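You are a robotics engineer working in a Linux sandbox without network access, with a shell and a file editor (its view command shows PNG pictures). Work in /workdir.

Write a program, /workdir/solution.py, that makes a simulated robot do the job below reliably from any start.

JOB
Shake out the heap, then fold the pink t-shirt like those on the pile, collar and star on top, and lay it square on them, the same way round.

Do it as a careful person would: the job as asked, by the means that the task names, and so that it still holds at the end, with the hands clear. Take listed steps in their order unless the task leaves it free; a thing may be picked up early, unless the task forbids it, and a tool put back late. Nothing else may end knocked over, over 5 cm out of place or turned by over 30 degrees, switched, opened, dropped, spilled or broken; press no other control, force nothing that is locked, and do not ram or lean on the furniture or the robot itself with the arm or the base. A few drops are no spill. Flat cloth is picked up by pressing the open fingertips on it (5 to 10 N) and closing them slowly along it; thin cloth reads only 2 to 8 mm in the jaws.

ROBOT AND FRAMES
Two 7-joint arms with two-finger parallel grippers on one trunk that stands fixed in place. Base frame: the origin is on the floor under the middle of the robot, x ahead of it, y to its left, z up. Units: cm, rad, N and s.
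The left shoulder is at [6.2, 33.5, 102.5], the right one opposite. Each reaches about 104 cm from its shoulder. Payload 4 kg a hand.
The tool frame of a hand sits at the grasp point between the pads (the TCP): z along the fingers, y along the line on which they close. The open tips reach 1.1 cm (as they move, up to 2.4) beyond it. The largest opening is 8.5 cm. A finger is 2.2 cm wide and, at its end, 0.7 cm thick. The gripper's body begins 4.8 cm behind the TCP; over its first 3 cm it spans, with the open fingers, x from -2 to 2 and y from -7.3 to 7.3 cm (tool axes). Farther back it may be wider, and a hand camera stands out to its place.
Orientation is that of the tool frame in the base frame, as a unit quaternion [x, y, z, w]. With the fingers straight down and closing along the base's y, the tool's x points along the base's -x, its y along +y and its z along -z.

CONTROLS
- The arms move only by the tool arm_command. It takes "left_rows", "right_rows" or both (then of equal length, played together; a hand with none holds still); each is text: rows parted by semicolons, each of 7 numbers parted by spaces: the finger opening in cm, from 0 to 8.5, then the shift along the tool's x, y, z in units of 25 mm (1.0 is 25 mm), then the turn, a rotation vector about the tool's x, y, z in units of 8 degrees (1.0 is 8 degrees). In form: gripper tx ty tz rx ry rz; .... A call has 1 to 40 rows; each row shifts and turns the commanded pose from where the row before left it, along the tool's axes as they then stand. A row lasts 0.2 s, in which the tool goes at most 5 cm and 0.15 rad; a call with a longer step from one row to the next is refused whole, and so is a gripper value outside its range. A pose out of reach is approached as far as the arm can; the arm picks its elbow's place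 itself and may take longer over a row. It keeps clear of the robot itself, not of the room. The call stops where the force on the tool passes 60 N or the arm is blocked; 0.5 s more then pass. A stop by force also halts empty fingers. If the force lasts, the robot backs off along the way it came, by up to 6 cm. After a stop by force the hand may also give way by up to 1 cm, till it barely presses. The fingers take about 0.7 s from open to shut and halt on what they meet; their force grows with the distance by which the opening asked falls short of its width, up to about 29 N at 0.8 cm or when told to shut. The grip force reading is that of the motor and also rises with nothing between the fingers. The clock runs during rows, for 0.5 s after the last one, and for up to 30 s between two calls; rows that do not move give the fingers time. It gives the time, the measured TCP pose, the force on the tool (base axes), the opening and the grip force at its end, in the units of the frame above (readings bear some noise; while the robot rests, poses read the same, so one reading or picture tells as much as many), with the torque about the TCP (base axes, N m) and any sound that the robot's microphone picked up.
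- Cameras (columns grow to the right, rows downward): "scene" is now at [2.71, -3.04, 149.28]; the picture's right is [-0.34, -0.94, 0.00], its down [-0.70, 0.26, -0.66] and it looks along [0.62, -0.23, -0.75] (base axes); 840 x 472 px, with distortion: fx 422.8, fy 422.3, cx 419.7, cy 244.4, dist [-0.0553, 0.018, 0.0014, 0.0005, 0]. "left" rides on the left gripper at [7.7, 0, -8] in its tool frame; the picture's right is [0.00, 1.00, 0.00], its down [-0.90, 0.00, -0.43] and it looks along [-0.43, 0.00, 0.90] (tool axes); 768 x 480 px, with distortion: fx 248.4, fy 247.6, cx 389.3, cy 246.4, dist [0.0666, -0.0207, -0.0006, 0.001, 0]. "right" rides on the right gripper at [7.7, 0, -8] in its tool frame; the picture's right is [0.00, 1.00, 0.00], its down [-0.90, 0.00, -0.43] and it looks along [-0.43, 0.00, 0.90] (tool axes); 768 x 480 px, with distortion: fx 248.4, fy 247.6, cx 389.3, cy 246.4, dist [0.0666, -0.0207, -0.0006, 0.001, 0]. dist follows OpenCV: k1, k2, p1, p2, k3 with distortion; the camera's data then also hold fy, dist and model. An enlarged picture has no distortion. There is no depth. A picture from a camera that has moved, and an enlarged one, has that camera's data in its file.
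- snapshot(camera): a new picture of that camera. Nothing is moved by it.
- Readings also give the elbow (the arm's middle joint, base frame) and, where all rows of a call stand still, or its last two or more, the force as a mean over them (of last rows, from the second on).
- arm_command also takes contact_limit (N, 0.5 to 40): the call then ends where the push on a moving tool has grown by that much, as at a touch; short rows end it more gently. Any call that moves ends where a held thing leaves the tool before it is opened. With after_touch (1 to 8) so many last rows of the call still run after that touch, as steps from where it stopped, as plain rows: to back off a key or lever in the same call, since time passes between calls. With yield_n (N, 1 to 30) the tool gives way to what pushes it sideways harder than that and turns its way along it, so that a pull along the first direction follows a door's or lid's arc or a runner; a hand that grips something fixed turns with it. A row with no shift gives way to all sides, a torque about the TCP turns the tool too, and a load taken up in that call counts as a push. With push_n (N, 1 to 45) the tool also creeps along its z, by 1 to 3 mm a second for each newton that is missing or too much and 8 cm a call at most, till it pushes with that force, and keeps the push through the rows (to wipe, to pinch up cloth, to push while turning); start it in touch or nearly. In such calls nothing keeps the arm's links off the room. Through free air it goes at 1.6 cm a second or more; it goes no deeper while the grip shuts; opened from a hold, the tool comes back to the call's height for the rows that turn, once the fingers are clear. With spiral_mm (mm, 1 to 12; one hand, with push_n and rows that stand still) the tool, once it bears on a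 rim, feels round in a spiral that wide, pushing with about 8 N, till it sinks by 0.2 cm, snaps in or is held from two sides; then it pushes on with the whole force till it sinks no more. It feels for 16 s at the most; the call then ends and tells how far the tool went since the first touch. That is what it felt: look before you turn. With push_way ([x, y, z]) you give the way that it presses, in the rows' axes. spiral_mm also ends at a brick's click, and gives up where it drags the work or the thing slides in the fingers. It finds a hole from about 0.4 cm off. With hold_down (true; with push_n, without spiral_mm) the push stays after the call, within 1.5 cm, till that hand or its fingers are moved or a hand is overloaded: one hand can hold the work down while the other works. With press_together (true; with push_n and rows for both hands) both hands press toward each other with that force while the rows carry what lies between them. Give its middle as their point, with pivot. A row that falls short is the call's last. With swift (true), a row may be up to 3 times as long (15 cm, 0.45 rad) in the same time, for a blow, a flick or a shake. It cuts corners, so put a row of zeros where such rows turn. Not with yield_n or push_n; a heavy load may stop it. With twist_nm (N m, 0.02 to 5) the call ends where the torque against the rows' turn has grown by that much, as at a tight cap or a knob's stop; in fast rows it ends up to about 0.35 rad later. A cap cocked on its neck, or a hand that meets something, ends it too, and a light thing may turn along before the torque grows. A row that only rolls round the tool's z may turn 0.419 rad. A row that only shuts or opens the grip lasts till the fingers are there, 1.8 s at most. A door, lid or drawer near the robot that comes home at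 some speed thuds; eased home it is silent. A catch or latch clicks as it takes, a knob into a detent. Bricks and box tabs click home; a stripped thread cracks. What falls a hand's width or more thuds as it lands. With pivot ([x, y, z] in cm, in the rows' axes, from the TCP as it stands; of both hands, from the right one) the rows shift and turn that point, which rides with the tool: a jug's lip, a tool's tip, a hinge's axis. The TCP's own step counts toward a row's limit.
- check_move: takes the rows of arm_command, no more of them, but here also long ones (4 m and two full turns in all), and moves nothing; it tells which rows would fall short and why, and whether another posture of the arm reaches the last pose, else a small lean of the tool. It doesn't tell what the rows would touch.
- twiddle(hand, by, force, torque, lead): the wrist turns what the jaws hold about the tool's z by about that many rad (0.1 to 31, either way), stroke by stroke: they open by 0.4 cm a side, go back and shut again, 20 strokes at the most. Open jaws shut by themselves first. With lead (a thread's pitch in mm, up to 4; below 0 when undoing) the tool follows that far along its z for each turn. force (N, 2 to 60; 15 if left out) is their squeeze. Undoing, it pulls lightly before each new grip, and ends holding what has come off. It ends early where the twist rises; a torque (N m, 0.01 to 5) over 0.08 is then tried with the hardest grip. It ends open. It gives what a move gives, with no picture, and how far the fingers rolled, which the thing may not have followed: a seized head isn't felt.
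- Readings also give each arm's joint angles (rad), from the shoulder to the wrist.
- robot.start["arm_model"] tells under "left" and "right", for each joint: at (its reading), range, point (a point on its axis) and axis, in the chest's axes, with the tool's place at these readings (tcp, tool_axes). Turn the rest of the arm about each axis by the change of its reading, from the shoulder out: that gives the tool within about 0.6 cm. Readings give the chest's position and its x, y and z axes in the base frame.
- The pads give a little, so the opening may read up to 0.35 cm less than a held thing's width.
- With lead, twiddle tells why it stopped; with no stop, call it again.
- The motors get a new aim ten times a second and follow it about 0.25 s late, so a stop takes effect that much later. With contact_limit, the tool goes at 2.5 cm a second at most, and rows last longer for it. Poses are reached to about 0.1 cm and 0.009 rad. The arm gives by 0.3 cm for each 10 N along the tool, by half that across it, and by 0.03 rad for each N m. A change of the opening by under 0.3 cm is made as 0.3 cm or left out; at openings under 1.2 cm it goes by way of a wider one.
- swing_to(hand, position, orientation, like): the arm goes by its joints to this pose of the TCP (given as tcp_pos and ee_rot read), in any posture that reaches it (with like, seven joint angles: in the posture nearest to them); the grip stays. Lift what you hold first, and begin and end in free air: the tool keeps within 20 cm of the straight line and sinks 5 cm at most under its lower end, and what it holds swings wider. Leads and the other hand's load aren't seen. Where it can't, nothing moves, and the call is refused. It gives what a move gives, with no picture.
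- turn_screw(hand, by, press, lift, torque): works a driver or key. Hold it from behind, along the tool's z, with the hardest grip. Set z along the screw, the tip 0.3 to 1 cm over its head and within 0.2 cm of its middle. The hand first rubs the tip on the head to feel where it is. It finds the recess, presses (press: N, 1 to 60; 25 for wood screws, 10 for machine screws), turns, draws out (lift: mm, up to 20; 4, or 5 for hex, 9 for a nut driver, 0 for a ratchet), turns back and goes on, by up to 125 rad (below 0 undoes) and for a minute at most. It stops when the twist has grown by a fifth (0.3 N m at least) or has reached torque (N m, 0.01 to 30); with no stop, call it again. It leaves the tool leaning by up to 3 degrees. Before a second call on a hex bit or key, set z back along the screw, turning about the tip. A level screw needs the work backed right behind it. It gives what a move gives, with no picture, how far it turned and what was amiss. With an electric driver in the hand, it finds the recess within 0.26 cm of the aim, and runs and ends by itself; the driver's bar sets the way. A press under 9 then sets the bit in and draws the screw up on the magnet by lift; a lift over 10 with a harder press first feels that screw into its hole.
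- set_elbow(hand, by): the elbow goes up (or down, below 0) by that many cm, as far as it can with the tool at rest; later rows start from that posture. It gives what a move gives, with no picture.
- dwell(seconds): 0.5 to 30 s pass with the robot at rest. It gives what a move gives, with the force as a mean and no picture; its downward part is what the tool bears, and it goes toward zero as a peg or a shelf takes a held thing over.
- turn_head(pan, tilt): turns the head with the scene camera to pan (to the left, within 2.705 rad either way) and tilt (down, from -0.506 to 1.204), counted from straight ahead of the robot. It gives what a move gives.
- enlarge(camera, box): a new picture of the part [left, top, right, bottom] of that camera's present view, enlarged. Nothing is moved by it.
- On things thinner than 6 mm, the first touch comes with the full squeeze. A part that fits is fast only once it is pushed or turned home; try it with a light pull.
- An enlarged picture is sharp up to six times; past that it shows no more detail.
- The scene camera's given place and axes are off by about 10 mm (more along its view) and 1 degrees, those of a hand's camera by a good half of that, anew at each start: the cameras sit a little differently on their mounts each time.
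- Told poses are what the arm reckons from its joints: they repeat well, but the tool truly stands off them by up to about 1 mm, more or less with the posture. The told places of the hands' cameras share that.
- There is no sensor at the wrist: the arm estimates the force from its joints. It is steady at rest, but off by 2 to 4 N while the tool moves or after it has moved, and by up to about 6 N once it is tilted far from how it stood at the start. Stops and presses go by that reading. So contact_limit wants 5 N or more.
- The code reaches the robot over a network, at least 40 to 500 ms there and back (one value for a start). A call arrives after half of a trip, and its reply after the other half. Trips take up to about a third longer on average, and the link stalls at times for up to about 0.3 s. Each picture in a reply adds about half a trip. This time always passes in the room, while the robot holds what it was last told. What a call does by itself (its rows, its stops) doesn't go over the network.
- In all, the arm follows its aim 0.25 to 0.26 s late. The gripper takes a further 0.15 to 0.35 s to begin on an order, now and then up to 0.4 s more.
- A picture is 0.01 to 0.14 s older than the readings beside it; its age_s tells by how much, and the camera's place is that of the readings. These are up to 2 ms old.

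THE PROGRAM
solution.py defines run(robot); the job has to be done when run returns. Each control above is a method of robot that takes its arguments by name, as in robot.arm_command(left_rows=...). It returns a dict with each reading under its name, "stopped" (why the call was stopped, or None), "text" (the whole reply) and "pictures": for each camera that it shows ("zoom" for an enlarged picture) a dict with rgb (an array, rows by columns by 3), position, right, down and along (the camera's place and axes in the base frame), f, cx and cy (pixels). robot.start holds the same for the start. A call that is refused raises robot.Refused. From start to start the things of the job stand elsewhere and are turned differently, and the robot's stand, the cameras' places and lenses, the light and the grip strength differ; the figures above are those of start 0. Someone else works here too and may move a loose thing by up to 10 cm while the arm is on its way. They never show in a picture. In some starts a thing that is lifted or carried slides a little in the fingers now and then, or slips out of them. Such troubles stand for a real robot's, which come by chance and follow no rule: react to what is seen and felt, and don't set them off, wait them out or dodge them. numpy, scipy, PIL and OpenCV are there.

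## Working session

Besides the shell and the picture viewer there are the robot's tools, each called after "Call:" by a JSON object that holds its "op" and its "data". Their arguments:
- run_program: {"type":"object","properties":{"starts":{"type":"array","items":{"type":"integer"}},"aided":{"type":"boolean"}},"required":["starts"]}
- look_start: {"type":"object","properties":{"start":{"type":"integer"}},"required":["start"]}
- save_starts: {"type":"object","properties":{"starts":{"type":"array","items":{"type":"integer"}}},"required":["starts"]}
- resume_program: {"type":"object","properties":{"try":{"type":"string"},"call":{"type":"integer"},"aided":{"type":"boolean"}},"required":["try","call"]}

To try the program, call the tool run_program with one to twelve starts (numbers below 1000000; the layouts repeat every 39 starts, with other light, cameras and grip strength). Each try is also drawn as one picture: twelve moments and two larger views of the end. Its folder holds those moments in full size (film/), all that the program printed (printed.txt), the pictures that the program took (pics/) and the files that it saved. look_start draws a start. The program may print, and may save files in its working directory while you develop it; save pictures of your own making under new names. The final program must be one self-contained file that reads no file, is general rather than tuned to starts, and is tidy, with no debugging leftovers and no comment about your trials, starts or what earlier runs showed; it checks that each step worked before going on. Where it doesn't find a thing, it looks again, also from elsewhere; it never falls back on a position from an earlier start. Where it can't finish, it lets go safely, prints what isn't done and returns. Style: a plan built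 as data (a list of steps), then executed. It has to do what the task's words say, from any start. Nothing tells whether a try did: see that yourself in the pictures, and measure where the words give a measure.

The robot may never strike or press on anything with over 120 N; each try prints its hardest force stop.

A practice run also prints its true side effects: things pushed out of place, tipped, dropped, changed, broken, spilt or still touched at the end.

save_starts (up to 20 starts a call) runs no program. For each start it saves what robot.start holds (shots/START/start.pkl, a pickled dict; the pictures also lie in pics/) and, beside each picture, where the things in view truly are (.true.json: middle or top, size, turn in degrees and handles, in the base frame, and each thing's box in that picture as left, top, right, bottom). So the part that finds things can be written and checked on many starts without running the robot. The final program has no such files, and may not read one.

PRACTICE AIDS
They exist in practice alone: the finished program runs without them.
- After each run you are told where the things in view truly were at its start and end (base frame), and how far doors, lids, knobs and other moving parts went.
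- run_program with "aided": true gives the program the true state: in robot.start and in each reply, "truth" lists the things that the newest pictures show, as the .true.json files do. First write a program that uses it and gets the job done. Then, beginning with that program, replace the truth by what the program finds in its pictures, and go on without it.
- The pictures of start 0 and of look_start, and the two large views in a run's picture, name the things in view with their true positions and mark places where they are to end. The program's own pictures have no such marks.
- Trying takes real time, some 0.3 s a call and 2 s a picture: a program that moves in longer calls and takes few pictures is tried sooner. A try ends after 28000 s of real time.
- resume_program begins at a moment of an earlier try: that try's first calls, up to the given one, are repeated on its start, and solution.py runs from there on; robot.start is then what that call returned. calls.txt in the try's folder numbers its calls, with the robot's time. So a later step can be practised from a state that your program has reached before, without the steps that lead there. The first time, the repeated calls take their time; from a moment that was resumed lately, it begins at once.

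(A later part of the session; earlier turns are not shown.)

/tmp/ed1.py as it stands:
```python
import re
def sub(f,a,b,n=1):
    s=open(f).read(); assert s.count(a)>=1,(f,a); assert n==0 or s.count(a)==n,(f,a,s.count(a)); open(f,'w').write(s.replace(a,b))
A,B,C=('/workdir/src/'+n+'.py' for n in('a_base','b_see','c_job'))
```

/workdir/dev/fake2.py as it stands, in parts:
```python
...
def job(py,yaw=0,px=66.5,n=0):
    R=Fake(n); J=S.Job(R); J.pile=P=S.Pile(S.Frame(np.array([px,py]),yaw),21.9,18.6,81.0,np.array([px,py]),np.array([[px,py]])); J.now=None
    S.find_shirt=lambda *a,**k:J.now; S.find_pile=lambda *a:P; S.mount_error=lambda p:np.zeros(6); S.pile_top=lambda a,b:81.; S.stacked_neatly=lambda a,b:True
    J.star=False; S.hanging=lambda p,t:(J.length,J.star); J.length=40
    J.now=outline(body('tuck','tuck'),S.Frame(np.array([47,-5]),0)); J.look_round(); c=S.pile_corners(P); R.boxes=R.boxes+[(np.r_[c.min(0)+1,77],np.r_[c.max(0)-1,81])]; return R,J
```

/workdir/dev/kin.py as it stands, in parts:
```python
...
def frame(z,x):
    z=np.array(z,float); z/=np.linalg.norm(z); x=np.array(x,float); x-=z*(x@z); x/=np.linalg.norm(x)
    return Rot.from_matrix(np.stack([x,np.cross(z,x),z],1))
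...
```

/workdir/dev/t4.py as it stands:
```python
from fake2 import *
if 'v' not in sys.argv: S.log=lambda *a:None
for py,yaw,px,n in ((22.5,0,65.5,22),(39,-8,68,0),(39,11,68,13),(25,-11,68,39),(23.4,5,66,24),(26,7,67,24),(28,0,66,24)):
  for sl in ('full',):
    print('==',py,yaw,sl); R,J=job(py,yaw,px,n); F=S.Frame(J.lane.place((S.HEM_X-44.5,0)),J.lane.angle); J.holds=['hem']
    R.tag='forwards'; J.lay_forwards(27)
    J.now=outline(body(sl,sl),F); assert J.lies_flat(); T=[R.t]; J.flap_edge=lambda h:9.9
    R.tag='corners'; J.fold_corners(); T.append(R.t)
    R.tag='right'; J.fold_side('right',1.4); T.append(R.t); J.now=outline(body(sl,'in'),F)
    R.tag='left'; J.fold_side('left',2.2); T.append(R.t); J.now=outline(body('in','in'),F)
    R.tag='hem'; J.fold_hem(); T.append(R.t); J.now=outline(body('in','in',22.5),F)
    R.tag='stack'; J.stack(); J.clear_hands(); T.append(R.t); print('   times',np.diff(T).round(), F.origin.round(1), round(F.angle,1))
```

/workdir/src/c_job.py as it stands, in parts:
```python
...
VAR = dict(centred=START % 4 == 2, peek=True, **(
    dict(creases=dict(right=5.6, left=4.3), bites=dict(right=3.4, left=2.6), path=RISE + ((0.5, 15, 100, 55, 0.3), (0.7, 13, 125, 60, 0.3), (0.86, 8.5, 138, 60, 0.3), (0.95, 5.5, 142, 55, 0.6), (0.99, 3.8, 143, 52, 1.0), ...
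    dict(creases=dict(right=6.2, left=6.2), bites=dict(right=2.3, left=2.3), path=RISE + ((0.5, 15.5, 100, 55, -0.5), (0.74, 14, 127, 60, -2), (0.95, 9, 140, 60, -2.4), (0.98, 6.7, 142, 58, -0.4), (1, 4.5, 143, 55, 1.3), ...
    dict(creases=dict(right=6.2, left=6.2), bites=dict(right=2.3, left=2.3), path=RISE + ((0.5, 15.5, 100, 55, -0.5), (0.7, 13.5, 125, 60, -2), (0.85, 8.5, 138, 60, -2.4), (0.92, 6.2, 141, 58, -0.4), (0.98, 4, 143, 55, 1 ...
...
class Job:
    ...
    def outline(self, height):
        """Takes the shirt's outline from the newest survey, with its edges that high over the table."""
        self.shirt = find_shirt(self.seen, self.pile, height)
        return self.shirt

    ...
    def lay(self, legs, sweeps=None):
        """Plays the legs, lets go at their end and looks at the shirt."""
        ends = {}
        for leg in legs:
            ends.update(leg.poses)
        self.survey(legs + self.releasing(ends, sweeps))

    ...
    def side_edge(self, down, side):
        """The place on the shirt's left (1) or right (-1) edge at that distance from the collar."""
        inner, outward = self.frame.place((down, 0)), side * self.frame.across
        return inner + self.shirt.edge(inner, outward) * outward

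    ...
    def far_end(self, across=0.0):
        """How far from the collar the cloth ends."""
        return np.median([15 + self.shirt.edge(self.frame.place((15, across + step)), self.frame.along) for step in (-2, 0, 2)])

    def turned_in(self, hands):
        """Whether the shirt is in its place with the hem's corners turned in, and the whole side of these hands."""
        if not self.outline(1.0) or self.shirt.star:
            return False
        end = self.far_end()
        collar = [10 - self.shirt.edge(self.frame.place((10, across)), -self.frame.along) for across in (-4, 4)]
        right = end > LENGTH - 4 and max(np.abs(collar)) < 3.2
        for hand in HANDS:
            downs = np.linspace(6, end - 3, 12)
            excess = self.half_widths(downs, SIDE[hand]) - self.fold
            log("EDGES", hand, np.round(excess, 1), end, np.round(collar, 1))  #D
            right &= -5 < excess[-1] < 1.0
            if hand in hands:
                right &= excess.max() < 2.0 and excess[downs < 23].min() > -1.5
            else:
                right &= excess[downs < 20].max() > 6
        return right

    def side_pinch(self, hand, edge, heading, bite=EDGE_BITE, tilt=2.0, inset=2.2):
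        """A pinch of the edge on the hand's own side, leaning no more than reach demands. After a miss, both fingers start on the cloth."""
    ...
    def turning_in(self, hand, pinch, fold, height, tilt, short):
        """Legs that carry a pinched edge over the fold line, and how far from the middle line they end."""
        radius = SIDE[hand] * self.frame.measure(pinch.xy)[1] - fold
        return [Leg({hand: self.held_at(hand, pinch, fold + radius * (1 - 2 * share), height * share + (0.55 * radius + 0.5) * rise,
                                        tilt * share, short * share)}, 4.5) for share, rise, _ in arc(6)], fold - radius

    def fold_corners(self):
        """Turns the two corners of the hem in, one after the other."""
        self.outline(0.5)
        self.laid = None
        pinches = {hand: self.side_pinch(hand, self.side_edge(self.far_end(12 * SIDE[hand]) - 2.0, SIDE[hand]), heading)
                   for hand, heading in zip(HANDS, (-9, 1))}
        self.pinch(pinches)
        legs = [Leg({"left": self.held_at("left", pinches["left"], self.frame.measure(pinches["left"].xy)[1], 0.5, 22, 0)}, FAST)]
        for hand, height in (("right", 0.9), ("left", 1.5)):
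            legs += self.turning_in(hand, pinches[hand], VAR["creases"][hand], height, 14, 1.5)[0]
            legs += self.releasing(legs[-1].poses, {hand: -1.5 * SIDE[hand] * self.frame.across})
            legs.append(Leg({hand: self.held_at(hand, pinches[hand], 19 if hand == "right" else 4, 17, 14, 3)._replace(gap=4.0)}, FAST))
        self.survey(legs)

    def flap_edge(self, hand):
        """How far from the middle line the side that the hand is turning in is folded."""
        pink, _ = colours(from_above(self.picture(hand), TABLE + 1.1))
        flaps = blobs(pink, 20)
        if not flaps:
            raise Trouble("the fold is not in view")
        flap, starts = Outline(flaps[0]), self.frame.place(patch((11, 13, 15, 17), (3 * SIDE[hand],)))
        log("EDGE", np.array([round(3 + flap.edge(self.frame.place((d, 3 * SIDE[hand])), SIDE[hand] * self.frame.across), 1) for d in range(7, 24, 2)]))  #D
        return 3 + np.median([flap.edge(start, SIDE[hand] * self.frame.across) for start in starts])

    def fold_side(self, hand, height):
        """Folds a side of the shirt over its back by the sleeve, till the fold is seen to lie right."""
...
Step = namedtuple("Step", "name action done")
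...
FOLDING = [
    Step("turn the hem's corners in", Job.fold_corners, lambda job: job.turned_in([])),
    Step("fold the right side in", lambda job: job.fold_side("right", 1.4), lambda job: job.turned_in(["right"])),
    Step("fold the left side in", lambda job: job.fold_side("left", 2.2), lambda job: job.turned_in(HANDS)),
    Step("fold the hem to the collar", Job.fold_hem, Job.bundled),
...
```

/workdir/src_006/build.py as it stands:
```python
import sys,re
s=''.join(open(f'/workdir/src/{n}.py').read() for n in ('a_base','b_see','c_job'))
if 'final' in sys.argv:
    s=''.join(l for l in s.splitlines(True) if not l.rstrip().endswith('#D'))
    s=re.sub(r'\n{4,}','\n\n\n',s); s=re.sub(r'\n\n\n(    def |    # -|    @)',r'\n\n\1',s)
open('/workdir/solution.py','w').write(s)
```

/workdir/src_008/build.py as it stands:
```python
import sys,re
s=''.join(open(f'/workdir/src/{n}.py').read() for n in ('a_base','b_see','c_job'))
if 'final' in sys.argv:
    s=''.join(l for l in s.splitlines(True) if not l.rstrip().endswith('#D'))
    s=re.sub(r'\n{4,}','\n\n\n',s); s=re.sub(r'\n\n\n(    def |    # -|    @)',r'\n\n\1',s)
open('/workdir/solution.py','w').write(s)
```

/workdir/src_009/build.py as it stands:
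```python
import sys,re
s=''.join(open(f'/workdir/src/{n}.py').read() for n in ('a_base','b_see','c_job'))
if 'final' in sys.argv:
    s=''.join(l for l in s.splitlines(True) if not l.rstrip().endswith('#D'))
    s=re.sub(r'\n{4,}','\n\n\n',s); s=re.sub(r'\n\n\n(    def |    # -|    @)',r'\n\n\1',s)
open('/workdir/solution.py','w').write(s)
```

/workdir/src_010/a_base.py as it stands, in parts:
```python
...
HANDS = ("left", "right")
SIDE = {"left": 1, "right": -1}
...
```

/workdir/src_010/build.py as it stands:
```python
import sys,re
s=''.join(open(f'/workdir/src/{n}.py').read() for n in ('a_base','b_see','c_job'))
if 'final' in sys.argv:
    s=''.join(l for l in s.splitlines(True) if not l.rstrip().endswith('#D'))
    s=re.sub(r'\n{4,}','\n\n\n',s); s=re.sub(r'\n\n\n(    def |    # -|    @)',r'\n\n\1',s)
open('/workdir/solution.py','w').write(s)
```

```bash
cd /workdir && python - <<'E'
exec(open('/tmp/ed1.py').read())
s=open(C).read()
a=s.index('    def fold_corners(self):'); b=s.index('    def flap_edge(self, hand):')
s=s[:a]+'''    def fold_corner(self, hand, heading, height):
        """Turns a corner of the hem in."""
        self.outline(0.5)
        self.laid = None
        pinch = self.side_pinch(hand, self.side_edge(self.far_end(12 * SIDE[hand]) - 2.0, SIDE[hand]), heading)
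        self.pinch({hand: pinch})
        self.lay(self.turning_in(hand, pinch, VAR["creases"][hand], height, 14, 1.5)[0], {hand: -1.5 * SIDE[hand] * self.frame.across})

'''+s[b:]
open(C,'w').write(s)
sub(C,'''    def turned_in(self, hands):
        """Whether the shirt is in its place with the hem's corners turned in, and the whole side of these hands."""''','''    def turned_in(self, corners, sides):
        """Whether the shirt is in its place, with the hem's corners and the sides of just these hands turned in."""''')
sub(C,'''            right &= -5 < excess[-1] < 1.0
            if hand in hands:''','''            right &= -5 < excess[-1] < 1.0 if hand in corners else excess[-1] > 5
            if hand in sides:''')
sub(C,'''    Step("turn the hem's corners in", Job.fold_corners, lambda job: job.turned_in([])),
    Step("fold the right side in", lambda job: job.fold_side("right", 1.4), lambda job: job.turned_in(["right"])),
    Step("fold the left side in", lambda job: job.fold_side("left", 2.2), lambda job: job.turned_in(HANDS)),''','''    Step("turn the right corner in", lambda job: job.fold_corner("right", 1, 0.9), lambda job: job.turned_in(["right"], [])),
    Step("turn the left corner in", lambda job: job.fold_corner("left", -9, 1.5), lambda job: job.turned_in(HANDS, [])),
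    Step("fold the right side in", lambda job: job.fold_side("right", 1.4), lambda job: job.turned_in(HANDS, ["right"])),
    Step("fold the left side in", lambda job: job.fold_side("left", 2.2), lambda job: job.turned_in(HANDS, HANDS)),''')
E
python src/build.py; cd dev; sed -i "s/J.fold_corners();/J.fold_corner('right',1,.9); J.fold_corner('left',-9,1.5);/" t4.py; for n in 0 1; do echo START $n; START=$n python t4.py 2>&1 | cut -c1-170 | grep -v "stack\|^=="; done; grep -h -A3 "STEP turn the hem" ../runs/010_start3[5-8]/log.txt | head -0; grep -h -B4 "STEP turn the hem" ../runs/010_start*/log.txt | grep EDGES | cut -c1-150 | head -24
```

```text
START 0
   times [17. 13. 12. 21. 20.] [ 46.1 -11.7] 8.0
   times [17. 13. 12. 21. 21.] [47.7 -3. ] 0.0
   times [17. 13. 12. 21. 21.] [47.7 -3. ] 0.0
   times [17. 13. 12. 21. 20.] [ 46.3 -11. ] 7.1
   times [17. 13. 12. 21. 20.] [ 46.1 -11.7] 8.0
   times [17. 13. 12. 21. 20.] [46.7 -9.1] 4.6
   times [17. 13. 12. 21. 20.] [47.7 -5.5] 0.0
START 1
   times [17. 13. 12. 21. 20.] [ 46.1 -11.7] 8.0
   times [17. 13. 12. 21. 21.] [47.7 -3. ] 0.0
   times [17. 13. 12. 21. 21.] [47.7 -3. ] 0.0
   times [17. 13. 12. 21. 20.] [ 46.3 -11. ] 7.1
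   times [17. 13. 12. 21. 20.] [ 46.1 -11.7] 8.0
   times [17. 13. 12. 21. 20.] [46.7 -9.1] 4.6
   times [17. 13. 12. 21. 20.] [47.7 -5.5] 0.0
EDGES left [9.3, 13.4, 13.7, 12.5, 11.5, 7.2, 7.3, 7.3, 7.3, 7.1, 7.1, 6.7] 43.1 [0.6, 1.1]
EDGES right [8.6, 12.1, 10.6, 8.9, 6.8, 6.8, 6.8, 6.7, 6.7, 6.7, 6.9, 6.9] 43.1 [0.6, 1.1]
EDGES left [9.1, 10.4, 9.9, 8.9, 7.0, 7.2, 7.0, 6.9, 7.0, 6.9, 6.7, 6.8] 43.2 [0.4, 1.3]
EDGES right [7.8, 10.4, 11.0, 11.4, 7.9, 7.9, 7.8, 7.9, 8.0, 8.2, 8.0, 7.7] 43.2 [0.4, 1.3]
EDGES left [8.8, 12.2, 13.6, 12.1, 6.8, 6.8, 6.5, 6.5, 6.5, 6.5, 6.5, 5.8] 43.7 [0.6, 1.3]
EDGES right [7.1, 11.5, 9.9, 9.0, 6.3, 6.3, 6.3, 6.6, 6.6, 6.8, 6.8, 6.9] 43.7 [0.6, 1.3]
EDGES left [6.9, 11.0, 10.8, 10.0, 7.0, 6.9, 6.9, 6.9, 6.9, 6.9, 7.0, 7.1] 42.7 [0.5, 1.3]
EDGES right [8.8, 12.6, 12.1, 11.6, 7.5, 7.4, 7.4, 7.2, 7.2, 7.0, 6.7, 6.6] 42.7 [0.5, 1.3]
EDGES left [8.2, 13.2, 11.5, 9.6, 7.6, 7.7, 7.6, 7.4, 7.2, 7.1, 7.1, 6.7] 43.0 [0.5, 0.7]
EDGES right [7.4, 13.8, 12.4, 9.9, 6.9, 7.0, 6.9, 7.1, 7.0, 7.1, 7.3, 7.5] 43.0 [0.5, 0.7]
EDGES left [9.2, 10.9, 9.8, 8.3, 7.1, 6.9, 7.0, 6.8, 6.9, 6.7, 6.7, 6.8] 43.0 [1.0, 0.8]
EDGES right [8.9, 11.0, 10.4, 9.3, 7.3, 7.0, 6.9, 6.8, 7.0, 7.0, 7.2, 7.1] 43.0 [1.0, 0.8]
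EDGES left [8.3, 11.4, 10.2, 8.8, 6.3, 6.2, 6.3, 6.3, 6.3, 6.5, 6.5, 6.5] 42.9 [1.3, 0.8]
EDGES right [5.8, 10.8, 11.6, 10.8, 6.5, 6.5, 6.5, 6.5, 6.5, 6.8, 6.8, 6.8] 42.9 [1.3, 0.8]
EDGES left [9.0, 11.0, 10.4, 9.3, 7.4, 7.3, 7.2, 7.1, 7.3, 6.9, 6.8, 7.0] 43.2 [0.8, 1.1]
EDGES right [8.9, 11.0, 10.8, 11.4, 7.5, 7.3, 7.2, 7.3, 7.1, 7.2, 7.1, 6.7] 43.2 [0.8, 1.1]
EDGES left [6.9, 10.2, 9.8, 8.4, 7.2, 7.1, 7.1, 7.1, 7.1, 7.3, 7.5, 7.2] 42.2 [1.0, 1.1]
EDGES right [7.9, 10.2, 10.9, 11.2, 6.5, 6.5, 6.8, 6.6, 6.6, 6.6, 6.6, 6.7] 42.2 [1.0, 1.1]
EDGES left [6.9, 10.4, 10.0, 8.5, 7.2, 7.1, 7.1, 7.1, 7.3, 7.3, 7.3, 7.0] 42.2 [1.0, 1.1]
EDGES right [7.8, 10.2, 10.9, 11.0, 6.5, 6.8, 6.8, 6.8, 6.8, 6.9, 6.6, 6.2] 42.2 [1.0, 1.1]
EDGES left [8.7, 8.9, 9.5, 8.9, 7.1, 7.3, 7.5, 7.5, 7.4, 7.2, 6.9, 6.6] 42.5 [1.0, 0.7]
EDGES right [9.0, 11.4, 11.7, 9.8, 8.3, 7.8, 7.6, 7.4, 7.2, 7.2, 7.2, 7.2] 42.5 [1.0, 0.7]
EDGES left [9.2, 9.0, 8.6, 7.9, 7.2, 7.3, 7.6, 7.9, 8.0, 8.1, 8.1, 7.9] 43.2 [0.8, 1.9]
EDGES right [8.2, 9.4, 9.6, 9.8, 9.3, 7.7, 7.6, 7.5, 7.5, 7.3, 7.1, 7.0] 43.2 [0.8, 1.9]
```

```bash
cd /workdir && sed -i 's/else excess\[-1\] > 5$/else excess[-1] > 3.5/' src/c_job.py && python src/build.py && grep -n "3.5$" solution.py && cp -r src src_012
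```

```text
21:TABLE, FRONT, BACK = 77.0, 50.0, 93.5
1078:            right &= -5 < excess[-1] < 1.0 if hand in corners else excess[-1] > 3.5
```

Call:
{"op": "run_program", "data": {"starts": [47,48,49,50,51,52,53,54,55,56,57,58], "aided": true}}

```text
start 47: the program ran to its end; ended at 243 s after 110 calls; force stops 0; side effects: none; picture: runs/012_start47/film.png
truly, at the start (base frame, cm): pink t-shirt middle [62.9, -28.2, 79.7], its own corners (two of the hem, then the upper outer ends) [[63.5, -29.1, 77.1], [63.0, -23.2, 77.1], [62.8, -19.2, 77.2], [63.5, -37.3, 77.1]], the middle of its top edge [68.5, -19.0, 77.3], 24% lying open; green towel middle [66.1, -65.9, 79.7], its own corners [[68.4, -59.2, 77.3], [55.0, -66.3, 77.3], [56.1, -64.7, 81.3], [81.4, -66.7, 80.5]], 23% lying open; dust extractor switch middle [73.1, -54.0, 79.9], turned to -18.0 degrees (shut -18.0, open 18.0)
truly, at the end (base frame, cm): pink t-shirt middle [69.0, -0.5, 77.8], its own corners (two of the hem, then the upper outer ends) [[88.7, -1.9, 79.2], [87.6, -2.9, 78.5], [61.0, 2.2, 80.1], [56.0, 12.1, 77.5]], the middle of its top edge [50.1, -2.3, 77.2], 54% lying open; folded pink t-shirt middle [66.7, 35.6, 80.1], turned -91.0 degrees; folded pink t-shirt middle [66.5, 35.7, 78.0], turned -94.0 degrees; dust extractor switch middle [73.1, -54.0, 79.9], turned to -18.0 degrees (shut -18.0, open 18.0); make-up mirror middle [88.2, 40.5, 99.5], turned -90.0 degrees; green towel middle [66.1, -65.9, 79.7], its own corners [[68.4, -59.2, 77.3], [55.0, -66.3, 77.3], [56.1, -64.7, 81.3], [81.4, -66.7, 80.5]], 23% lying open; worn gel swatch middle [84.2, -40.5, 84.7], turned -90.0 degrees
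truly, parts that move: dust extractor switch turns from -18 (shut) to 18 (open) degrees: -18 at the start, -18 to -18 on the way, -18 at the end; dust extractor drawer slides from 0 (shut) to 160 (open) mm: -0 at the start, -0 to -0 on the way, -0 at the end; make-up mirror switch turns from -18 (shut) to 18 (open) degrees: -18 at the start, -18 to -18 on the way, -18 at the end; nail cupboard right door turns from 0 (shut) to 100 (open) degrees: 0 at the start, 0 to 0 on the way, 0 at the end
Not done: spread it face down; turn the right corner in; turn the left corner in; fold the right side in; fold the left side in; fold the hem to the collar; lay it on the pile; take the hands away

start 48: the program ran to its end; ended at 249 s after 88 calls; force stops 0; side effects: none; picture: runs/012_start48/film.png
truly, at the start (base frame, cm): pink t-shirt middle [62.0, -25.7, 79.8], its own corners (two of the hem, then the upper outer ends) [[57.3, -21.1, 77.2], [55.7, -30.2, 77.2], [57.1, -34.0, 77.1], [62.0, -16.4, 77.1]], the middle of its top edge [69.8, -32.3, 77.2], 20% lying open; green towel middle [66.1, -66.0, 79.7], its own corners [[68.4, -59.3, 77.3], [55.0, -66.3, 77.3], [56.0, -64.8, 81.3], [81.4, -66.7, 80.4]], 23% lying open; dust extractor switch middle [73.1, -54.0, 79.9], turned to -18.0 degrees (shut -18.0, open 18.0)
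truly, at the end (base frame, cm): pink t-shirt middle [68.9, -2.3, 77.5], its own corners (two of the hem, then the upper outer ends) [[91.4, 13.1, 77.9], [90.5, -16.8, 77.2], [55.6, -15.3, 77.5], [60.6, 9.4, 77.1]], the middle of its top edge [50.5, -1.4, 77.2], 84% lying open; folded pink t-shirt middle [67.7, 35.7, 80.1], turned -90.0 degrees; folded pink t-shirt middle [67.5, 35.9, 78.0], turned -93.0 degrees; dust extractor switch middle [73.1, -54.0, 79.9], turned to -18.0 degrees (shut -18.0, open 18.0); make-up mirror middle [88.2, 40.5, 99.5], turned -90.0 degrees; green towel middle [66.1, -66.0, 79.7], its own corners [[68.4, -59.3, 77.3], [55.0, -66.3, 77.3], [56.0, -64.8, 81.3], [81.4, -66.7, 80.4]], 23% lying open; worn gel swatch middle [84.2, -40.5, 84.7], turned -90.0 degrees
truly, parts that move: dust extractor switch turns from -18 (shut) to 18 (open) degrees: -18 at the start, -18 to -18 on the way, -18 at the end; dust extractor drawer slides from 0 (shut) to 160 (open) mm: -0 at the start, -0 to -0 on the way, -0 at the end; make-up mirror switch turns from -18 (shut) to 18 (open) degrees: -18 at the start, -18 to -18 on the way, -18 at the end; nail cupboard right door turns from 0 (shut) to 100 (open) degrees: 0 at the start, 0 to 0 on the way, 0 at the end
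Not done: spread it face down; turn the right corner in; turn the left corner in; fold the right side in; fold the left side in; fold the hem to the collar; lay it on the pile; take the hands away

start 49: the program ran to its end; ended at 237 s after 121 calls; force stops 0; side effects: none; picture: runs/012_start49/film.png
truly, at the start (base frame, cm): pink t-shirt middle [63.0, -24.8, 79.7], its own corners (two of the hem, then the upper outer ends) [[62.7, -23.8, 77.1], [61.4, -29.5, 77.1], [60.4, -33.4, 77.2], [65.2, -15.9, 77.1]], the middle of its top edge [54.9, -31.9, 77.3], 24% lying open; dust extractor switch middle [73.1, -54.0, 79.9], turned to -18.0 degrees (shut -18.0, open 18.0); green towel middle [66.1, -65.9, 79.7], its own corners [[68.4, -59.2, 77.3], [55.0, -66.3, 77.3], [56.1, -64.7, 81.3], [81.4, -66.7, 80.5]], 23% lying open
truly, at the end (base frame, cm): pink t-shirt middle [66.5, 38.7, 82.6], its own corners (two of the hem, then the upper outer ends) [[73.3, 43.1, 82.5], [72.2, 30.5, 82.6], [69.3, 43.5, 83.5], [72.0, 37.3, 82.5]], the middle of its top edge [78.2, 37.9, 81.2], 30% lying open; folded pink t-shirt middle [66.9, 37.9, 80.1], turned -87.0 degrees; folded pink t-shirt middle [66.8, 38.3, 78.0], turned -90.0 degrees; dust extractor switch middle [73.1, -54.0, 79.9], turned to -18.0 degrees (shut -18.0, open 18.0); make-up mirror middle [88.2, 40.5, 99.5], turned -90.0 degrees; green towel middle [66.1, -65.9, 79.7], its own corners [[68.4, -59.2, 77.3], [55.0, -66.3, 77.3], [56.1, -64.7, 81.3], [81.4, -66.7, 80.5]], 23% lying open; worn gel swatch middle [84.2, -40.5, 84.7], turned -90.0 degrees
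truly, parts that move: dust extractor switch turns from -18 (shut) to 18 (open) degrees: -18 at the start, -18 to -18 on the way, -18 at the end; dust extractor drawer slides from 0 (shut) to 160 (open) mm: -0 at the start, -0 to -0 on the way, -0 at the end; make-up mirror switch turns from -18 (shut) to 18 (open) degrees: -18 at the start, -18 to -18 on the way, -18 at the end; nail cupboard right door turns from 0 (shut) to 100 (open) degrees: 0 at the start, 0 to 0 on the way, 0 at the end; wax heater dial turns from 0 (shut) to 180 (open) degrees: 0 at the start, 0 to 0 on the way, 0 at the end

start 50: the program ran to its end; ended at 232 s after 151 calls; force stops 0; side effects: wj tee is still touched; picture: runs/012_start50/film.png
truly, at the start (base frame, cm): pink t-shirt middle [62.9, -24.8, 79.7], its own corners (two of the hem, then the upper outer ends) [[62.6, -23.8, 77.1], [61.5, -29.6, 77.1], [60.7, -33.5, 77.2], [64.7, -15.8, 77.1]], the middle of its top edge [55.2, -32.2, 77.3], 24% lying open; folded pink t-shirt middle [66.9, 27.2, 80.1], turned -92.0 degrees; folded pink t-shirt middle [66.7, 27.3, 78.0], turned -95.0 degrees
truly, at the end (base frame, cm): pink t-shirt middle [47.5, -40.4, 82.7], its own corners (two of the hem, then the upper outer ends) [[50.2, -37.2, 57.6], [50.2, -35.2, 73.6], [52.2, -40.9, 109.3], [47.3, -45.3, 64.8]], the middle of its top edge [52.9, -46.0, 90.4], 9% lying open; folded pink t-shirt middle [66.9, 27.2, 80.1], turned -92.0 degrees; folded pink t-shirt middle [66.7, 27.3, 78.0], turned -95.0 degrees; dust extractor switch middle [73.1, -54.0, 79.9], turned to -18.0 degrees (shut -18.0, open 18.0); green towel middle [66.1, -65.9, 79.7], its own corners [[68.4, -59.2, 77.3], [55.0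, -66.3, 77.3], [56.1, -64.7, 81.3], [81.4, -66.7, 80.5]], 23% lying open; make-up mirror middle [88.2, 40.5, 99.5], turned -90.0 degrees; worn gel swatch middle [84.2, -40.5, 84.7], turned -90.0 degrees
truly, parts that move: dust extractor switch turns from -18 (shut) to 18 (open) degrees: -18 at the start, -18 to -18 on the way, -18 at the end; dust extractor drawer slides from 0 (shut) to 160 (open) mm: -0 at the start, -0 to -0 on the way, -0 at the end; make-up mirror switch turns from -18 (shut) to 18 (open) degrees: -18 at the start, -18 to -18 on the way, -18 at the end; nail cupboard right door turns from 0 (shut) to 100 (open) degrees: 0 at the start, 0 to 0 on the way, 0 at the end; nail drill switch slides from 0 (shut) to 12 (open) mm: -0 at the start, -0 to -0 on the way, -0 at the end
Setback: a hand has no cloth in it
Setback: no part of the shirt lies on the table
Setback: no part of the shirt lies on the table
Setback: no part of the shirt lies on the table
Setback: no part of the shirt lies on the table
Setback: no part of the shirt lies on the table
Setback: no part of the shirt lies on the table
Setback: no part of the shirt lies on the table
Setback: no part of the shirt lies on the table
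Setback: no part of the shirt lies on the table
Setback: no part of the shirt lies on the table
Setback: no part of the shirt lies on the table
Setback: no part of the shirt lies on the table
Setback: no part of the shirt lies on the table
Setback: no part of the shirt lies on the table
Setback: no part of the shirt lies on the table
Setback: no part of the shirt lies on the table
Setback: no part of the shirt lies on the table
Setback: no part of the shirt lies on the table
Setback: no part of the shirt lies on the table
Not done: spread it face down; turn the right corner in; turn the left corner in; fold the right side in; fold the left side in; fold the hem to the collar; lay it on the pile; take the hands away

start 51: the program ran to its end; ended at 278 s after 123 calls; force stops 0; side effects: none; picture: runs/012_start51/film.png
truly, at the start (base frame, cm): pink t-shirt middle [64.0, -25.5, 79.7], its own corners (two of the hem, then the upper outer ends) [[64.5, -24.5, 77.1], [59.7, -27.9, 77.1], [56.4, -30.1, 77.2], [71.6, -20.3, 77.1]], the middle of its top edge [53.3, -25.3, 77.3], 24% lying open; folded pink t-shirt middle [67.1, 28.6, 80.1], turned -82.0 degrees; folded pink t-shirt middle [67.1, 29.4, 78.0], turned -85.0 degrees
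truly, at the end (base frame, cm): pink t-shirt middle [65.8, 28.2, 82.7], its own corners (two of the hem, then the upper outer ends) [[74.0, 36.7, 81.8], [74.2, 26.2, 82.8], [70.4, 30.4, 83.8], [70.4, 27.4, 82.0]], the middle of its top edge [76.9, 27.8, 81.3], 27% lying open; folded pink t-shirt middle [67.1, 28.6, 80.1], turned -82.0 degrees; folded pink t-shirt middle [67.1, 29.4, 78.0], turned -85.0 degrees; dust extractor switch middle [73.1, -54.0, 79.9], turned to -18.0 degrees (shut -18.0, open 18.0); make-up mirror middle [88.2, 40.5, 99.5], turned -90.0 degrees; green towel middle [66.1, -66.0, 79.7], its own corners [[68.4, -59.3, 77.3], [55.0, -66.3, 77.3], [56.0, -64.8, 81.3], [81.4, -66.7, 80.5]], 23% lying open; worn gel swatch middle [84.2, -40.5, 84.7], turned -90.0 degrees
truly, parts that move: dust extractor switch turns from -18 (shut) to 18 (open) degrees: -18 at the start, -18 to -18 on the way, -18 at the end; dust extractor drawer slides from 0 (shut) to 160 (open) mm: -0 at the start, -0 to -0 on the way, -0 at the end; make-up mirror switch turns from -18 (shut) to 18 (open) degrees: -18 at the start, -18 to -18 on the way, -18 at the end; nail cupboard right door turns from 0 (shut) to 100 (open) degrees: 0 at the start, 0 to 0 on the way, 0 at the end; nail drill switch slides from 0 (shut) to 12 (open) mm: -0 at the start, -0 to -0 on the way, -0 at the end

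start 52: the program ran to its end; ended at 323 s after 155 calls; force stops 0; side effects: none; picture: runs/012_start52/film.png
truly, at the start (base frame, cm): pink t-shirt middle [61.8, -26.0, 79.8], its own corners (two of the hem, then the upper outer ends) [[55.8, -23.2, 77.2], [57.3, -32.2, 77.2], [59.8, -35.4, 77.1], [58.7, -17.2, 77.1]], the middle of its top edge [71.3, -29.7, 77.2], 20% lying open; folded pink t-shirt middle [66.7, 23.5, 80.1], turned -84.0 degrees; dust extractor switch middle [73.1, -54.0, 79.9], turned to -18.0 degrees (shut -18.0, open 18.0); folded pink t-shirt middle [66.7, 24.1, 78.0], turned -87.0 degrees; green towel middle [66.1, -66.0, 79.7], its own corners [[68.4, -59.3, 77.3], [55.0, -66.3, 77.3], [56.0, -64.8, 81.3], [81.4, -66.7, 80.4]], 23% lying open
truly, at the end (base frame, cm): pink t-shirt middle [63.8, 25.2, 82.7], its own corners (two of the hem, then the upper outer ends) [[71.3, 22.7, 81.6], [69.8, 24.3, 81.9], [69.5, 18.6, 81.8], [64.3, 26.6, 82.2]], the middle of its top edge [76.4, 23.6, 81.3], 27% lying open; folded pink t-shirt middle [65.1, 24.1, 80.1], turned -101.0 degrees; folded pink t-shirt middle [66.9, 25.5, 78.0], turned -99.0 degrees; dust extractor switch middle [73.1, -54.0, 79.9], turned to -18.0 degrees (shut -18.0, open 18.0); green towel middle [66.1, -66.0, 79.7], its own corners [[68.4, -59.3, 77.3], [55.0, -66.3, 77.3], [56.0, -64.8, 81.3], [81.4, -66.7, 80.4]], 23% lying open; make-up mirror middle [88.2, 40.5, 99.5], turned -90.0 degrees; worn gel swatch middle [84.2, -40.5, 84.7], turned -90.0 degrees
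truly, parts that move: dust extractor switch turns from -18 (shut) to 18 (open) degrees: -18 at the start, -18 to -18 on the way, -18 at the end; dust extractor drawer slides from 0 (shut) to 160 (open) mm: -0 at the start, -0 to -0 on the way, -0 at the end; make-up mirror switch turns from -18 (shut) to 18 (open) degrees: -18 at the start, -18 to -18 on the way, -18 at the end; nail drill switch slides from 0 (shut) to 12 (open) mm: -0 at the start, -0 to -0 on the way, -0 at the end; nail cupboard right door turns from 0 (shut) to 100 (open) degrees: 0 at the start, 0 to 0 on the way, 0 at the end
Setback: a hand has no cloth in it

start 53: the program ran to its end; ended at 263 s after 121 calls; force stops 0; side effects: none; picture: runs/012_start53/film.png
truly, at the start (base frame, cm): pink t-shirt middle [62.1, -25.6, 79.8], its own corners (two of the hem, then the upper outer ends) [[57.7, -20.7, 77.2], [55.5, -29.6, 77.2], [56.6, -33.5, 77.1], [62.7, -16.3, 77.1]], the middle of its top edge [69.4, -32.7, 77.2], 20% lying open; green towel middle [66.1, -65.9, 79.7], its own corners [[68.4, -59.2, 77.3], [55.0, -66.3, 77.3], [56.1, -64.7, 81.3], [81.4, -66.7, 80.4]], 23% lying open; dust extractor switch middle [73.1, -54.0, 79.9], turned to -18.0 degrees (shut -18.0, open 18.0)
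truly, at the end (base frame, cm): pink t-shirt middle [66.2, 32.3, 82.6], its own corners (two of the hem, then the upper outer ends) [[73.4, 38.7, 81.8], [72.7, 29.5, 82.7], [68.7, 27.8, 82.3], [72.7, 35.1, 82.8]], the middle of its top edge [78.5, 32.0, 81.3], 30% lying open; folded pink t-shirt middle [67.3, 32.1, 80.1], turned -86.0 degrees; folded pink t-shirt middle [67.3, 32.6, 78.0], turned -89.0 degrees; dust extractor switch middle [73.1, -54.0, 79.9], turned to -18.0 degrees (shut -18.0, open 18.0); make-up mirror middle [88.2, 40.5, 99.5], turned -90.0 degrees; green towel middle [66.1, -65.9, 79.7], its own corners [[68.4, -59.2, 77.3], [55.0, -66.3, 77.3], [56.1, -64.7, 81.3], [81.4, -66.7, 80.4]], 23% lying open; worn gel swatch middle [84.2, -40.5, 84.7], turned -90.0 degrees
truly, parts that move: dust extractor switch turns from -18 (shut) to 18 (open) degrees: -18 at the start, -18 to -18 on the way, -18 at the end; dust extractor drawer slides from 0 (shut) to 160 (open) mm: -0 at the start, -0 to -0 on the way, -0 at the end; make-up mirror switch turns from -18 (shut) to 18 (open) degrees: -18 at the start, -18 to -18 on the way, -18 at the end; nail cupboard right door turns from 0 (shut) to 100 (open) degrees: 0 at the start, 0 to 0 on the way, 0 at the end

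start 54: the program ran to its end; ended at 320 s after 157 calls; force stops 0; side effects: none; picture: runs/012_start54/film.png
truly, at the start (base frame, cm): pink t-shirt middle [64.3, -26.0, 79.7], its own corners (two of the hem, then the upper outer ends) [[65.0, -25.2, 77.1], [59.4, -26.9, 77.1], [55.5, -27.9, 77.2], [73.1, -23.5, 77.1]], the middle of its top edge [54.2, -22.4, 77.3], 24% lying open; green towel middle [66.1, -66.0, 79.7], its own corners [[68.4, -59.3, 77.3], [55.0, -66.3, 77.3], [56.0, -64.8, 81.3], [81.4, -66.7, 80.5]], 23% lying open; dust extractor switch middle [73.1, -54.0, 79.9], turned to -18.0 degrees (shut -18.0, open 18.0); blank swatch middle [60.2, -88.5, 77.7], turned -90.0 degrees; nail drill switch middle [85.4, -71.5, 87.0], slid to -0.0 (shut 0.0, open 1.2); worn gel swatch middle [84.2, -40.5, 84.7], turned -90.0 degrees; dust extractor drawer middle [81.1, -40.5, 78.9], slid to -0.0 (shut 0.0, open 16.0); dust filter middle [82.2, -40.5, 79.8], turned -90.0 degrees; dust extractor middle [84.2, -43.5, 80.7], turned -90.0 degrees; nail drill middle [87.0, -71.5, 87.8], turned -90.0 degrees; folded pink t-shirt middle [67.5, 24.7, 80.1], turned -83.0 degrees; gel pot middle [71.2, -87.5, 78.4], turned -90.0 degrees
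truly, at the end (base frame, cm): pink t-shirt middle [62.6, 24.2, 82.5], its own corners (two of the hem, then the upper outer ends) [[73.1, 27.0, 81.8], [75.5, 20.5, 82.6], [62.4, 26.5, 83.4], [62.3, 28.4, 82.4]], the middle of its top edge [72.3, 27.9, 83.7], 26% lying open; folded pink t-shirt middle [67.5, 24.7, 80.1], turned -83.0 degrees; folded pink t-shirt middle [67.5, 25.5, 78.0], turned -86.0 degrees; dust extractor switch middle [73.1, -54.0, 79.9], turned to -18.0 degrees (shut -18.0, open 18.0); green towel middle [66.1, -66.0, 79.7], its own corners [[68.4, -59.3, 77.3], [55.0, -66.3, 77.3], [56.0, -64.8, 81.3], [81.4, -66.7, 80.5]], 23% lying open; make-up mirror middle [88.2, 40.5, 99.5], turned -90.0 degrees; worn gel swatch middle [84.2, -40.5, 84.7], turned -90.0 degrees
truly, parts that move: dust extractor switch turns from -18 (shut) to 18 (open) degrees: -18 at the start, -18 to -18 on the way, -18 at the end; nail drill switch slides from 0 (shut) to 12 (open) mm: -0 at the start, -0 to -0 on the way, -0 at the end; dust extractor drawer slides from 0 (shut) to 160 (open) mm: -0 at the start, -0 to -0 on the way, -0 at the end; make-up mirror switch turns from -18 (shut) to 18 (open) degrees: -18 at the start, -18 to -18 on the way, -18 at the end; nail cupboard right door turns from 0 (shut) to 100 (open) degrees: 0 at the start, 0 to 0 on the way, 0 at the end
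Setback: a hand has no cloth in it
Setback: a hand has no cloth in it

start 55: the program ran to its end; ended at 279 s after 135 calls; force stops 0; side effects: none; picture: runs/012_start55/film.png
truly, at the start (base frame, cm): pink t-shirt middle [62.1, -27.5, 79.8], its own corners (two of the hem, then the upper outer ends) [[59.4, -33.4, 77.2], [68.5, -31.9, 77.2], [71.6, -29.3, 77.1], [53.4, -30.6, 77.1]], the middle of its top edge [65.7, -17.9, 77.2], 20% lying open; dust extractor switch middle [73.1, -54.0, 79.9], turned to -18.0 degrees (shut -18.0, open 18.0); green towel middle [66.1, -66.0, 79.7], its own corners [[68.4, -59.3, 77.3], [55.0, -66.3, 77.3], [56.0, -64.8, 81.3], [81.4, -66.7, 80.4]], 23% lying open; worn gel swatch middle [84.2, -40.5, 84.7], turned -90.0 degrees; dust extractor drawer middle [81.1, -40.5, 78.9], slid to -0.0 (shut 0.0, open 16.0); dust filter middle [82.2, -40.5, 79.8], turned -90.0 degrees; dust extractor middle [84.2, -43.5, 80.7], turned -90.0 degrees; folded pink t-shirt middle [65.9, 22.6, 80.1], turned -90.0 degrees
truly, at the end (base frame, cm): pink t-shirt middle [64.0, 24.5, 82.4], its own corners (two of the hem, then the upper outer ends) [[72.7, 29.2, 81.8], [69.5, 20.5, 82.0], [70.8, 20.1, 82.9], [70.2, 24.1, 82.2]], the middle of its top edge [75.7, 21.3, 81.3], 31% lying open; folded pink t-shirt middle [64.9, 23.9, 80.1], turned -107.0 degrees; folded pink t-shirt middle [67.1, 25.8, 78.0], turned -106.0 degrees; dust extractor switch middle [73.1, -54.0, 79.9], turned to -18.0 degrees (shut -18.0, open 18.0); make-up mirror middle [88.2, 40.5, 99.5], turned -90.0 degrees; green towel middle [66.1, -66.0, 79.7], its own corners [[68.4, -59.3, 77.3], [55.0, -66.3, 77.3], [56.0, -64.8,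 81.3], [81.4, -66.7, 80.4]], 23% lying open; worn gel swatch middle [84.2, -40.5, 84.7], turned -90.0 degrees
truly, parts that move: dust extractor switch turns from -18 (shut) to 18 (open) degrees: -18 at the start, -18 to -18 on the way, -18 at the end; dust extractor drawer slides from 0 (shut) to 160 (open) mm: -0 at the start, -0 to -0 on the way, -0 at the end; make-up mirror switch turns from -18 (shut) to 18 (open) degrees: -18 at the start, -18 to -18 on the way, -18 at the end; nail cupboard right door turns from 0 (shut) to 100 (open) degrees: 0 at the start, 0 to 0 on the way, -0 at the end; nail drill switch slides from 0 (shut) to 12 (open) mm: -0 at the start, -0 to -0 on the way, -0 at the end
Setback: a hand has no cloth in it

start 56: the program ran to its end; ended at 242 s after 117 calls; force stops 0; side effects: none; picture: runs/012_start56/film.png
truly, at the start (base frame, cm): pink t-shirt middle [62.9, -25.5, 79.8], its own corners (two of the hem, then the upper outer ends) [[63.7, -19.0, 77.2], [55.6, -23.2, 77.2], [53.4, -26.6, 77.1], [70.3, -19.8, 77.1]], the middle of its top edge [62.5, -35.7, 77.2], 20% lying open; dust extractor switch middle [73.1, -54.0, 79.9], turned to -18.0 degrees (shut -18.0, open 18.0); green towel middle [66.1, -66.0, 79.7], its own corners [[68.4, -59.3, 77.3], [55.0, -66.3, 77.3], [56.0, -64.8, 81.3], [81.4, -66.7, 80.4]], 23% lying open; folded pink t-shirt middle [65.7, 27.9, 80.1], turned -89.0 degrees
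truly, at the end (base frame, cm): pink t-shirt middle [63.7, 27.8, 82.8], its own corners (two of the hem, then the upper outer ends) [[71.0, 26.4, 81.3], [69.0, 28.4, 81.9], [73.2, 23.9, 82.5], [62.5, 27.0, 83.6]], the middle of its top edge [73.0, 28.2, 81.3], 26% lying open; folded pink t-shirt middle [65.7, 27.9, 80.1], turned -89.0 degrees; folded pink t-shirt middle [65.6, 28.2, 78.0], turned -91.0 degrees; dust extractor switch middle [73.1, -54.0, 79.9], turned to -18.0 degrees (shut -18.0, open 18.0); green towel middle [66.1, -66.0, 79.7], its own corners [[68.4, -59.3, 77.3], [55.0, -66.3, 77.3], [56.0, -64.8, 81.3], [81.4, -66.7, 80.4]], 23% lying open; make-up mirror middle [88.2, 40.5, 99.5], turned -90.0 degrees; worn gel swatch middle [84.2, -40.5, 84.7], turned -90.0 degrees
truly, parts that move: dust extractor switch turns from -18 (shut) to 18 (open) degrees: -18 at the start, -18 to -18 on the way, -18 at the end; dust extractor drawer slides from 0 (shut) to 160 (open) mm: -0 at the start, -0 to -0 on the way, -0 at the end; make-up mirror switch turns from -18 (shut) to 18 (open) degrees: -18 at the start, -18 to -18 on the way, -18 at the end; nail cupboard right door turns from 0 (shut) to 100 (open) degrees: 0 at the start, 0 to 0 on the way, 0 at the end

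start 57: the program ran to its end; ended at 253 s after 102 calls; force stops 0; side effects: none; picture: runs/012_start57/film.png
truly, at the start (base frame, cm): pink t-shirt middle [64.4, -26.6, 79.7], its own corners (two of the hem, then the upper outer ends) [[65.4, -26.1, 77.1], [59.5, -25.7, 77.1], [55.5, -25.3, 77.2], [73.5, -27.5, 77.1]], the middle of its top edge [56.3, -19.6, 77.3], 24% lying open
truly, at the end (base frame, cm): pink t-shirt middle [74.3, -6.4, 77.5], its own corners (two of the hem, then the upper outer ends) [[88.2, 11.6, 78.8], [90.7, -15.0, 79.0], [66.2, -26.8, 78.5], [59.9, 10.9, 79.0]], the middle of its top edge [55.3, -10.4, 77.2], 81% lying open; folded pink t-shirt middle [66.5, 33.8, 80.1], turned -86.0 degrees; folded pink t-shirt middle [66.5, 34.3, 78.0], turned -89.0 degrees; dust extractor switch middle [73.1, -54.0, 79.9], turned to -18.0 degrees (shut -18.0, open 18.0); green towel middle [66.1, -66.0, 79.7], its own corners [[68.4, -59.3, 77.3], [55.0, -66.3, 77.3], [56.0, -64.8, 81.3], [81.4, -66.7, 80.5]], 23% lying open; make-up mirror middle [88.2, 40.5, 99.5], turned -90.0 degrees; worn gel swatch middle [84.2, -40.5, 84.7], turned -90.0 degrees
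truly, parts that move: dust extractor switch turns from -18 (shut) to 18 (open) degrees: -18 at the start, -18 to -18 on the way, -18 at the end; dust extractor drawer slides from 0 (shut) to 160 (open) mm: -0 at the start, -0 to -0 on the way, -0 at the end; make-up mirror switch turns from -18 (shut) to 18 (open) degrees: -18 at the start, -18 to -18 on the way, -18 at the end; nail cupboard right door turns from 0 (shut) to 100 (open) degrees: 0 at the start, 0 to 0 on the way, 0 at the end
Not done: spread it face down; turn the right corner in; turn the left corner in; fold the right side in; fold the left side in; fold the hem to the collar; lay it on the pile; take the hands away

start 58: the program ran to its end; ended at 260 s after 121 calls; force stops 0; side effects: none; picture: runs/012_start58/film.png
truly, at the start (base frame, cm): pink t-shirt middle [62.0, -27.4, 79.8], its own corners (two of the hem, then the upper outer ends) [[58.8, -33.1, 77.2], [67.9, -32.4, 77.2], [71.3, -30.1, 77.1], [53.0, -29.7, 77.1]], the middle of its top edge [66.5, -18.2, 77.2], 20% lying open
truly, at the end (base frame, cm): pink t-shirt middle [61.3, -6.2, 78.9], its own corners (two of the hem, then the upper outer ends) [[49.8, -11.5, 80.0], [52.7, -5.5, 79.6], [60.8, -7.3, 78.3], [59.9, -4.3, 77.7]], the middle of its top edge [52.1, -2.6, 77.2], 23% lying open; folded pink t-shirt middle [67.0, 29.0, 80.1], turned -89.0 degrees; folded pink t-shirt middle [66.8, 29.2, 78.0], turned -92.0 degrees; dust extractor switch middle [73.1, -54.0, 79.9], turned to -18.0 degrees (shut -18.0, open 18.0); make-up mirror middle [88.2, 40.5, 99.5], turned -90.0 degrees; green towel middle [66.1, -66.0, 79.7], its own corners [[68.4, -59.3, 77.3], [55.0, -66.3,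 77.3], [56.0, -64.8, 81.3], [81.4, -66.7, 80.4]], 23% lying open; worn gel swatch middle [84.2, -40.5, 84.7], turned -90.0 degrees
truly, parts that move: dust extractor switch turns from -18 (shut) to 18 (open) degrees: -18 at the start, -18 to -18 on the way, -18 at the end; dust extractor drawer slides from 0 (shut) to 160 (open) mm: -0 at the start, -0 to -0 on the way, -0 at the end; make-up mirror switch turns from -18 (shut) to 18 (open) degrees: -18 at the start, -18 to -18 on the way, -18 at the end; nail cupboard right door turns from 0 (shut) to 100 (open) degrees: 0 at the start, 0 to 0 on the way, 0 at the end
Setback: an arm stopped on its way, or the cloth slipped
Not done: spread it face down; turn the right corner in; turn the left corner in; fold the right side in; fold the left side in; fold the hem to the collar; lay it on the pile; take the hands away
```

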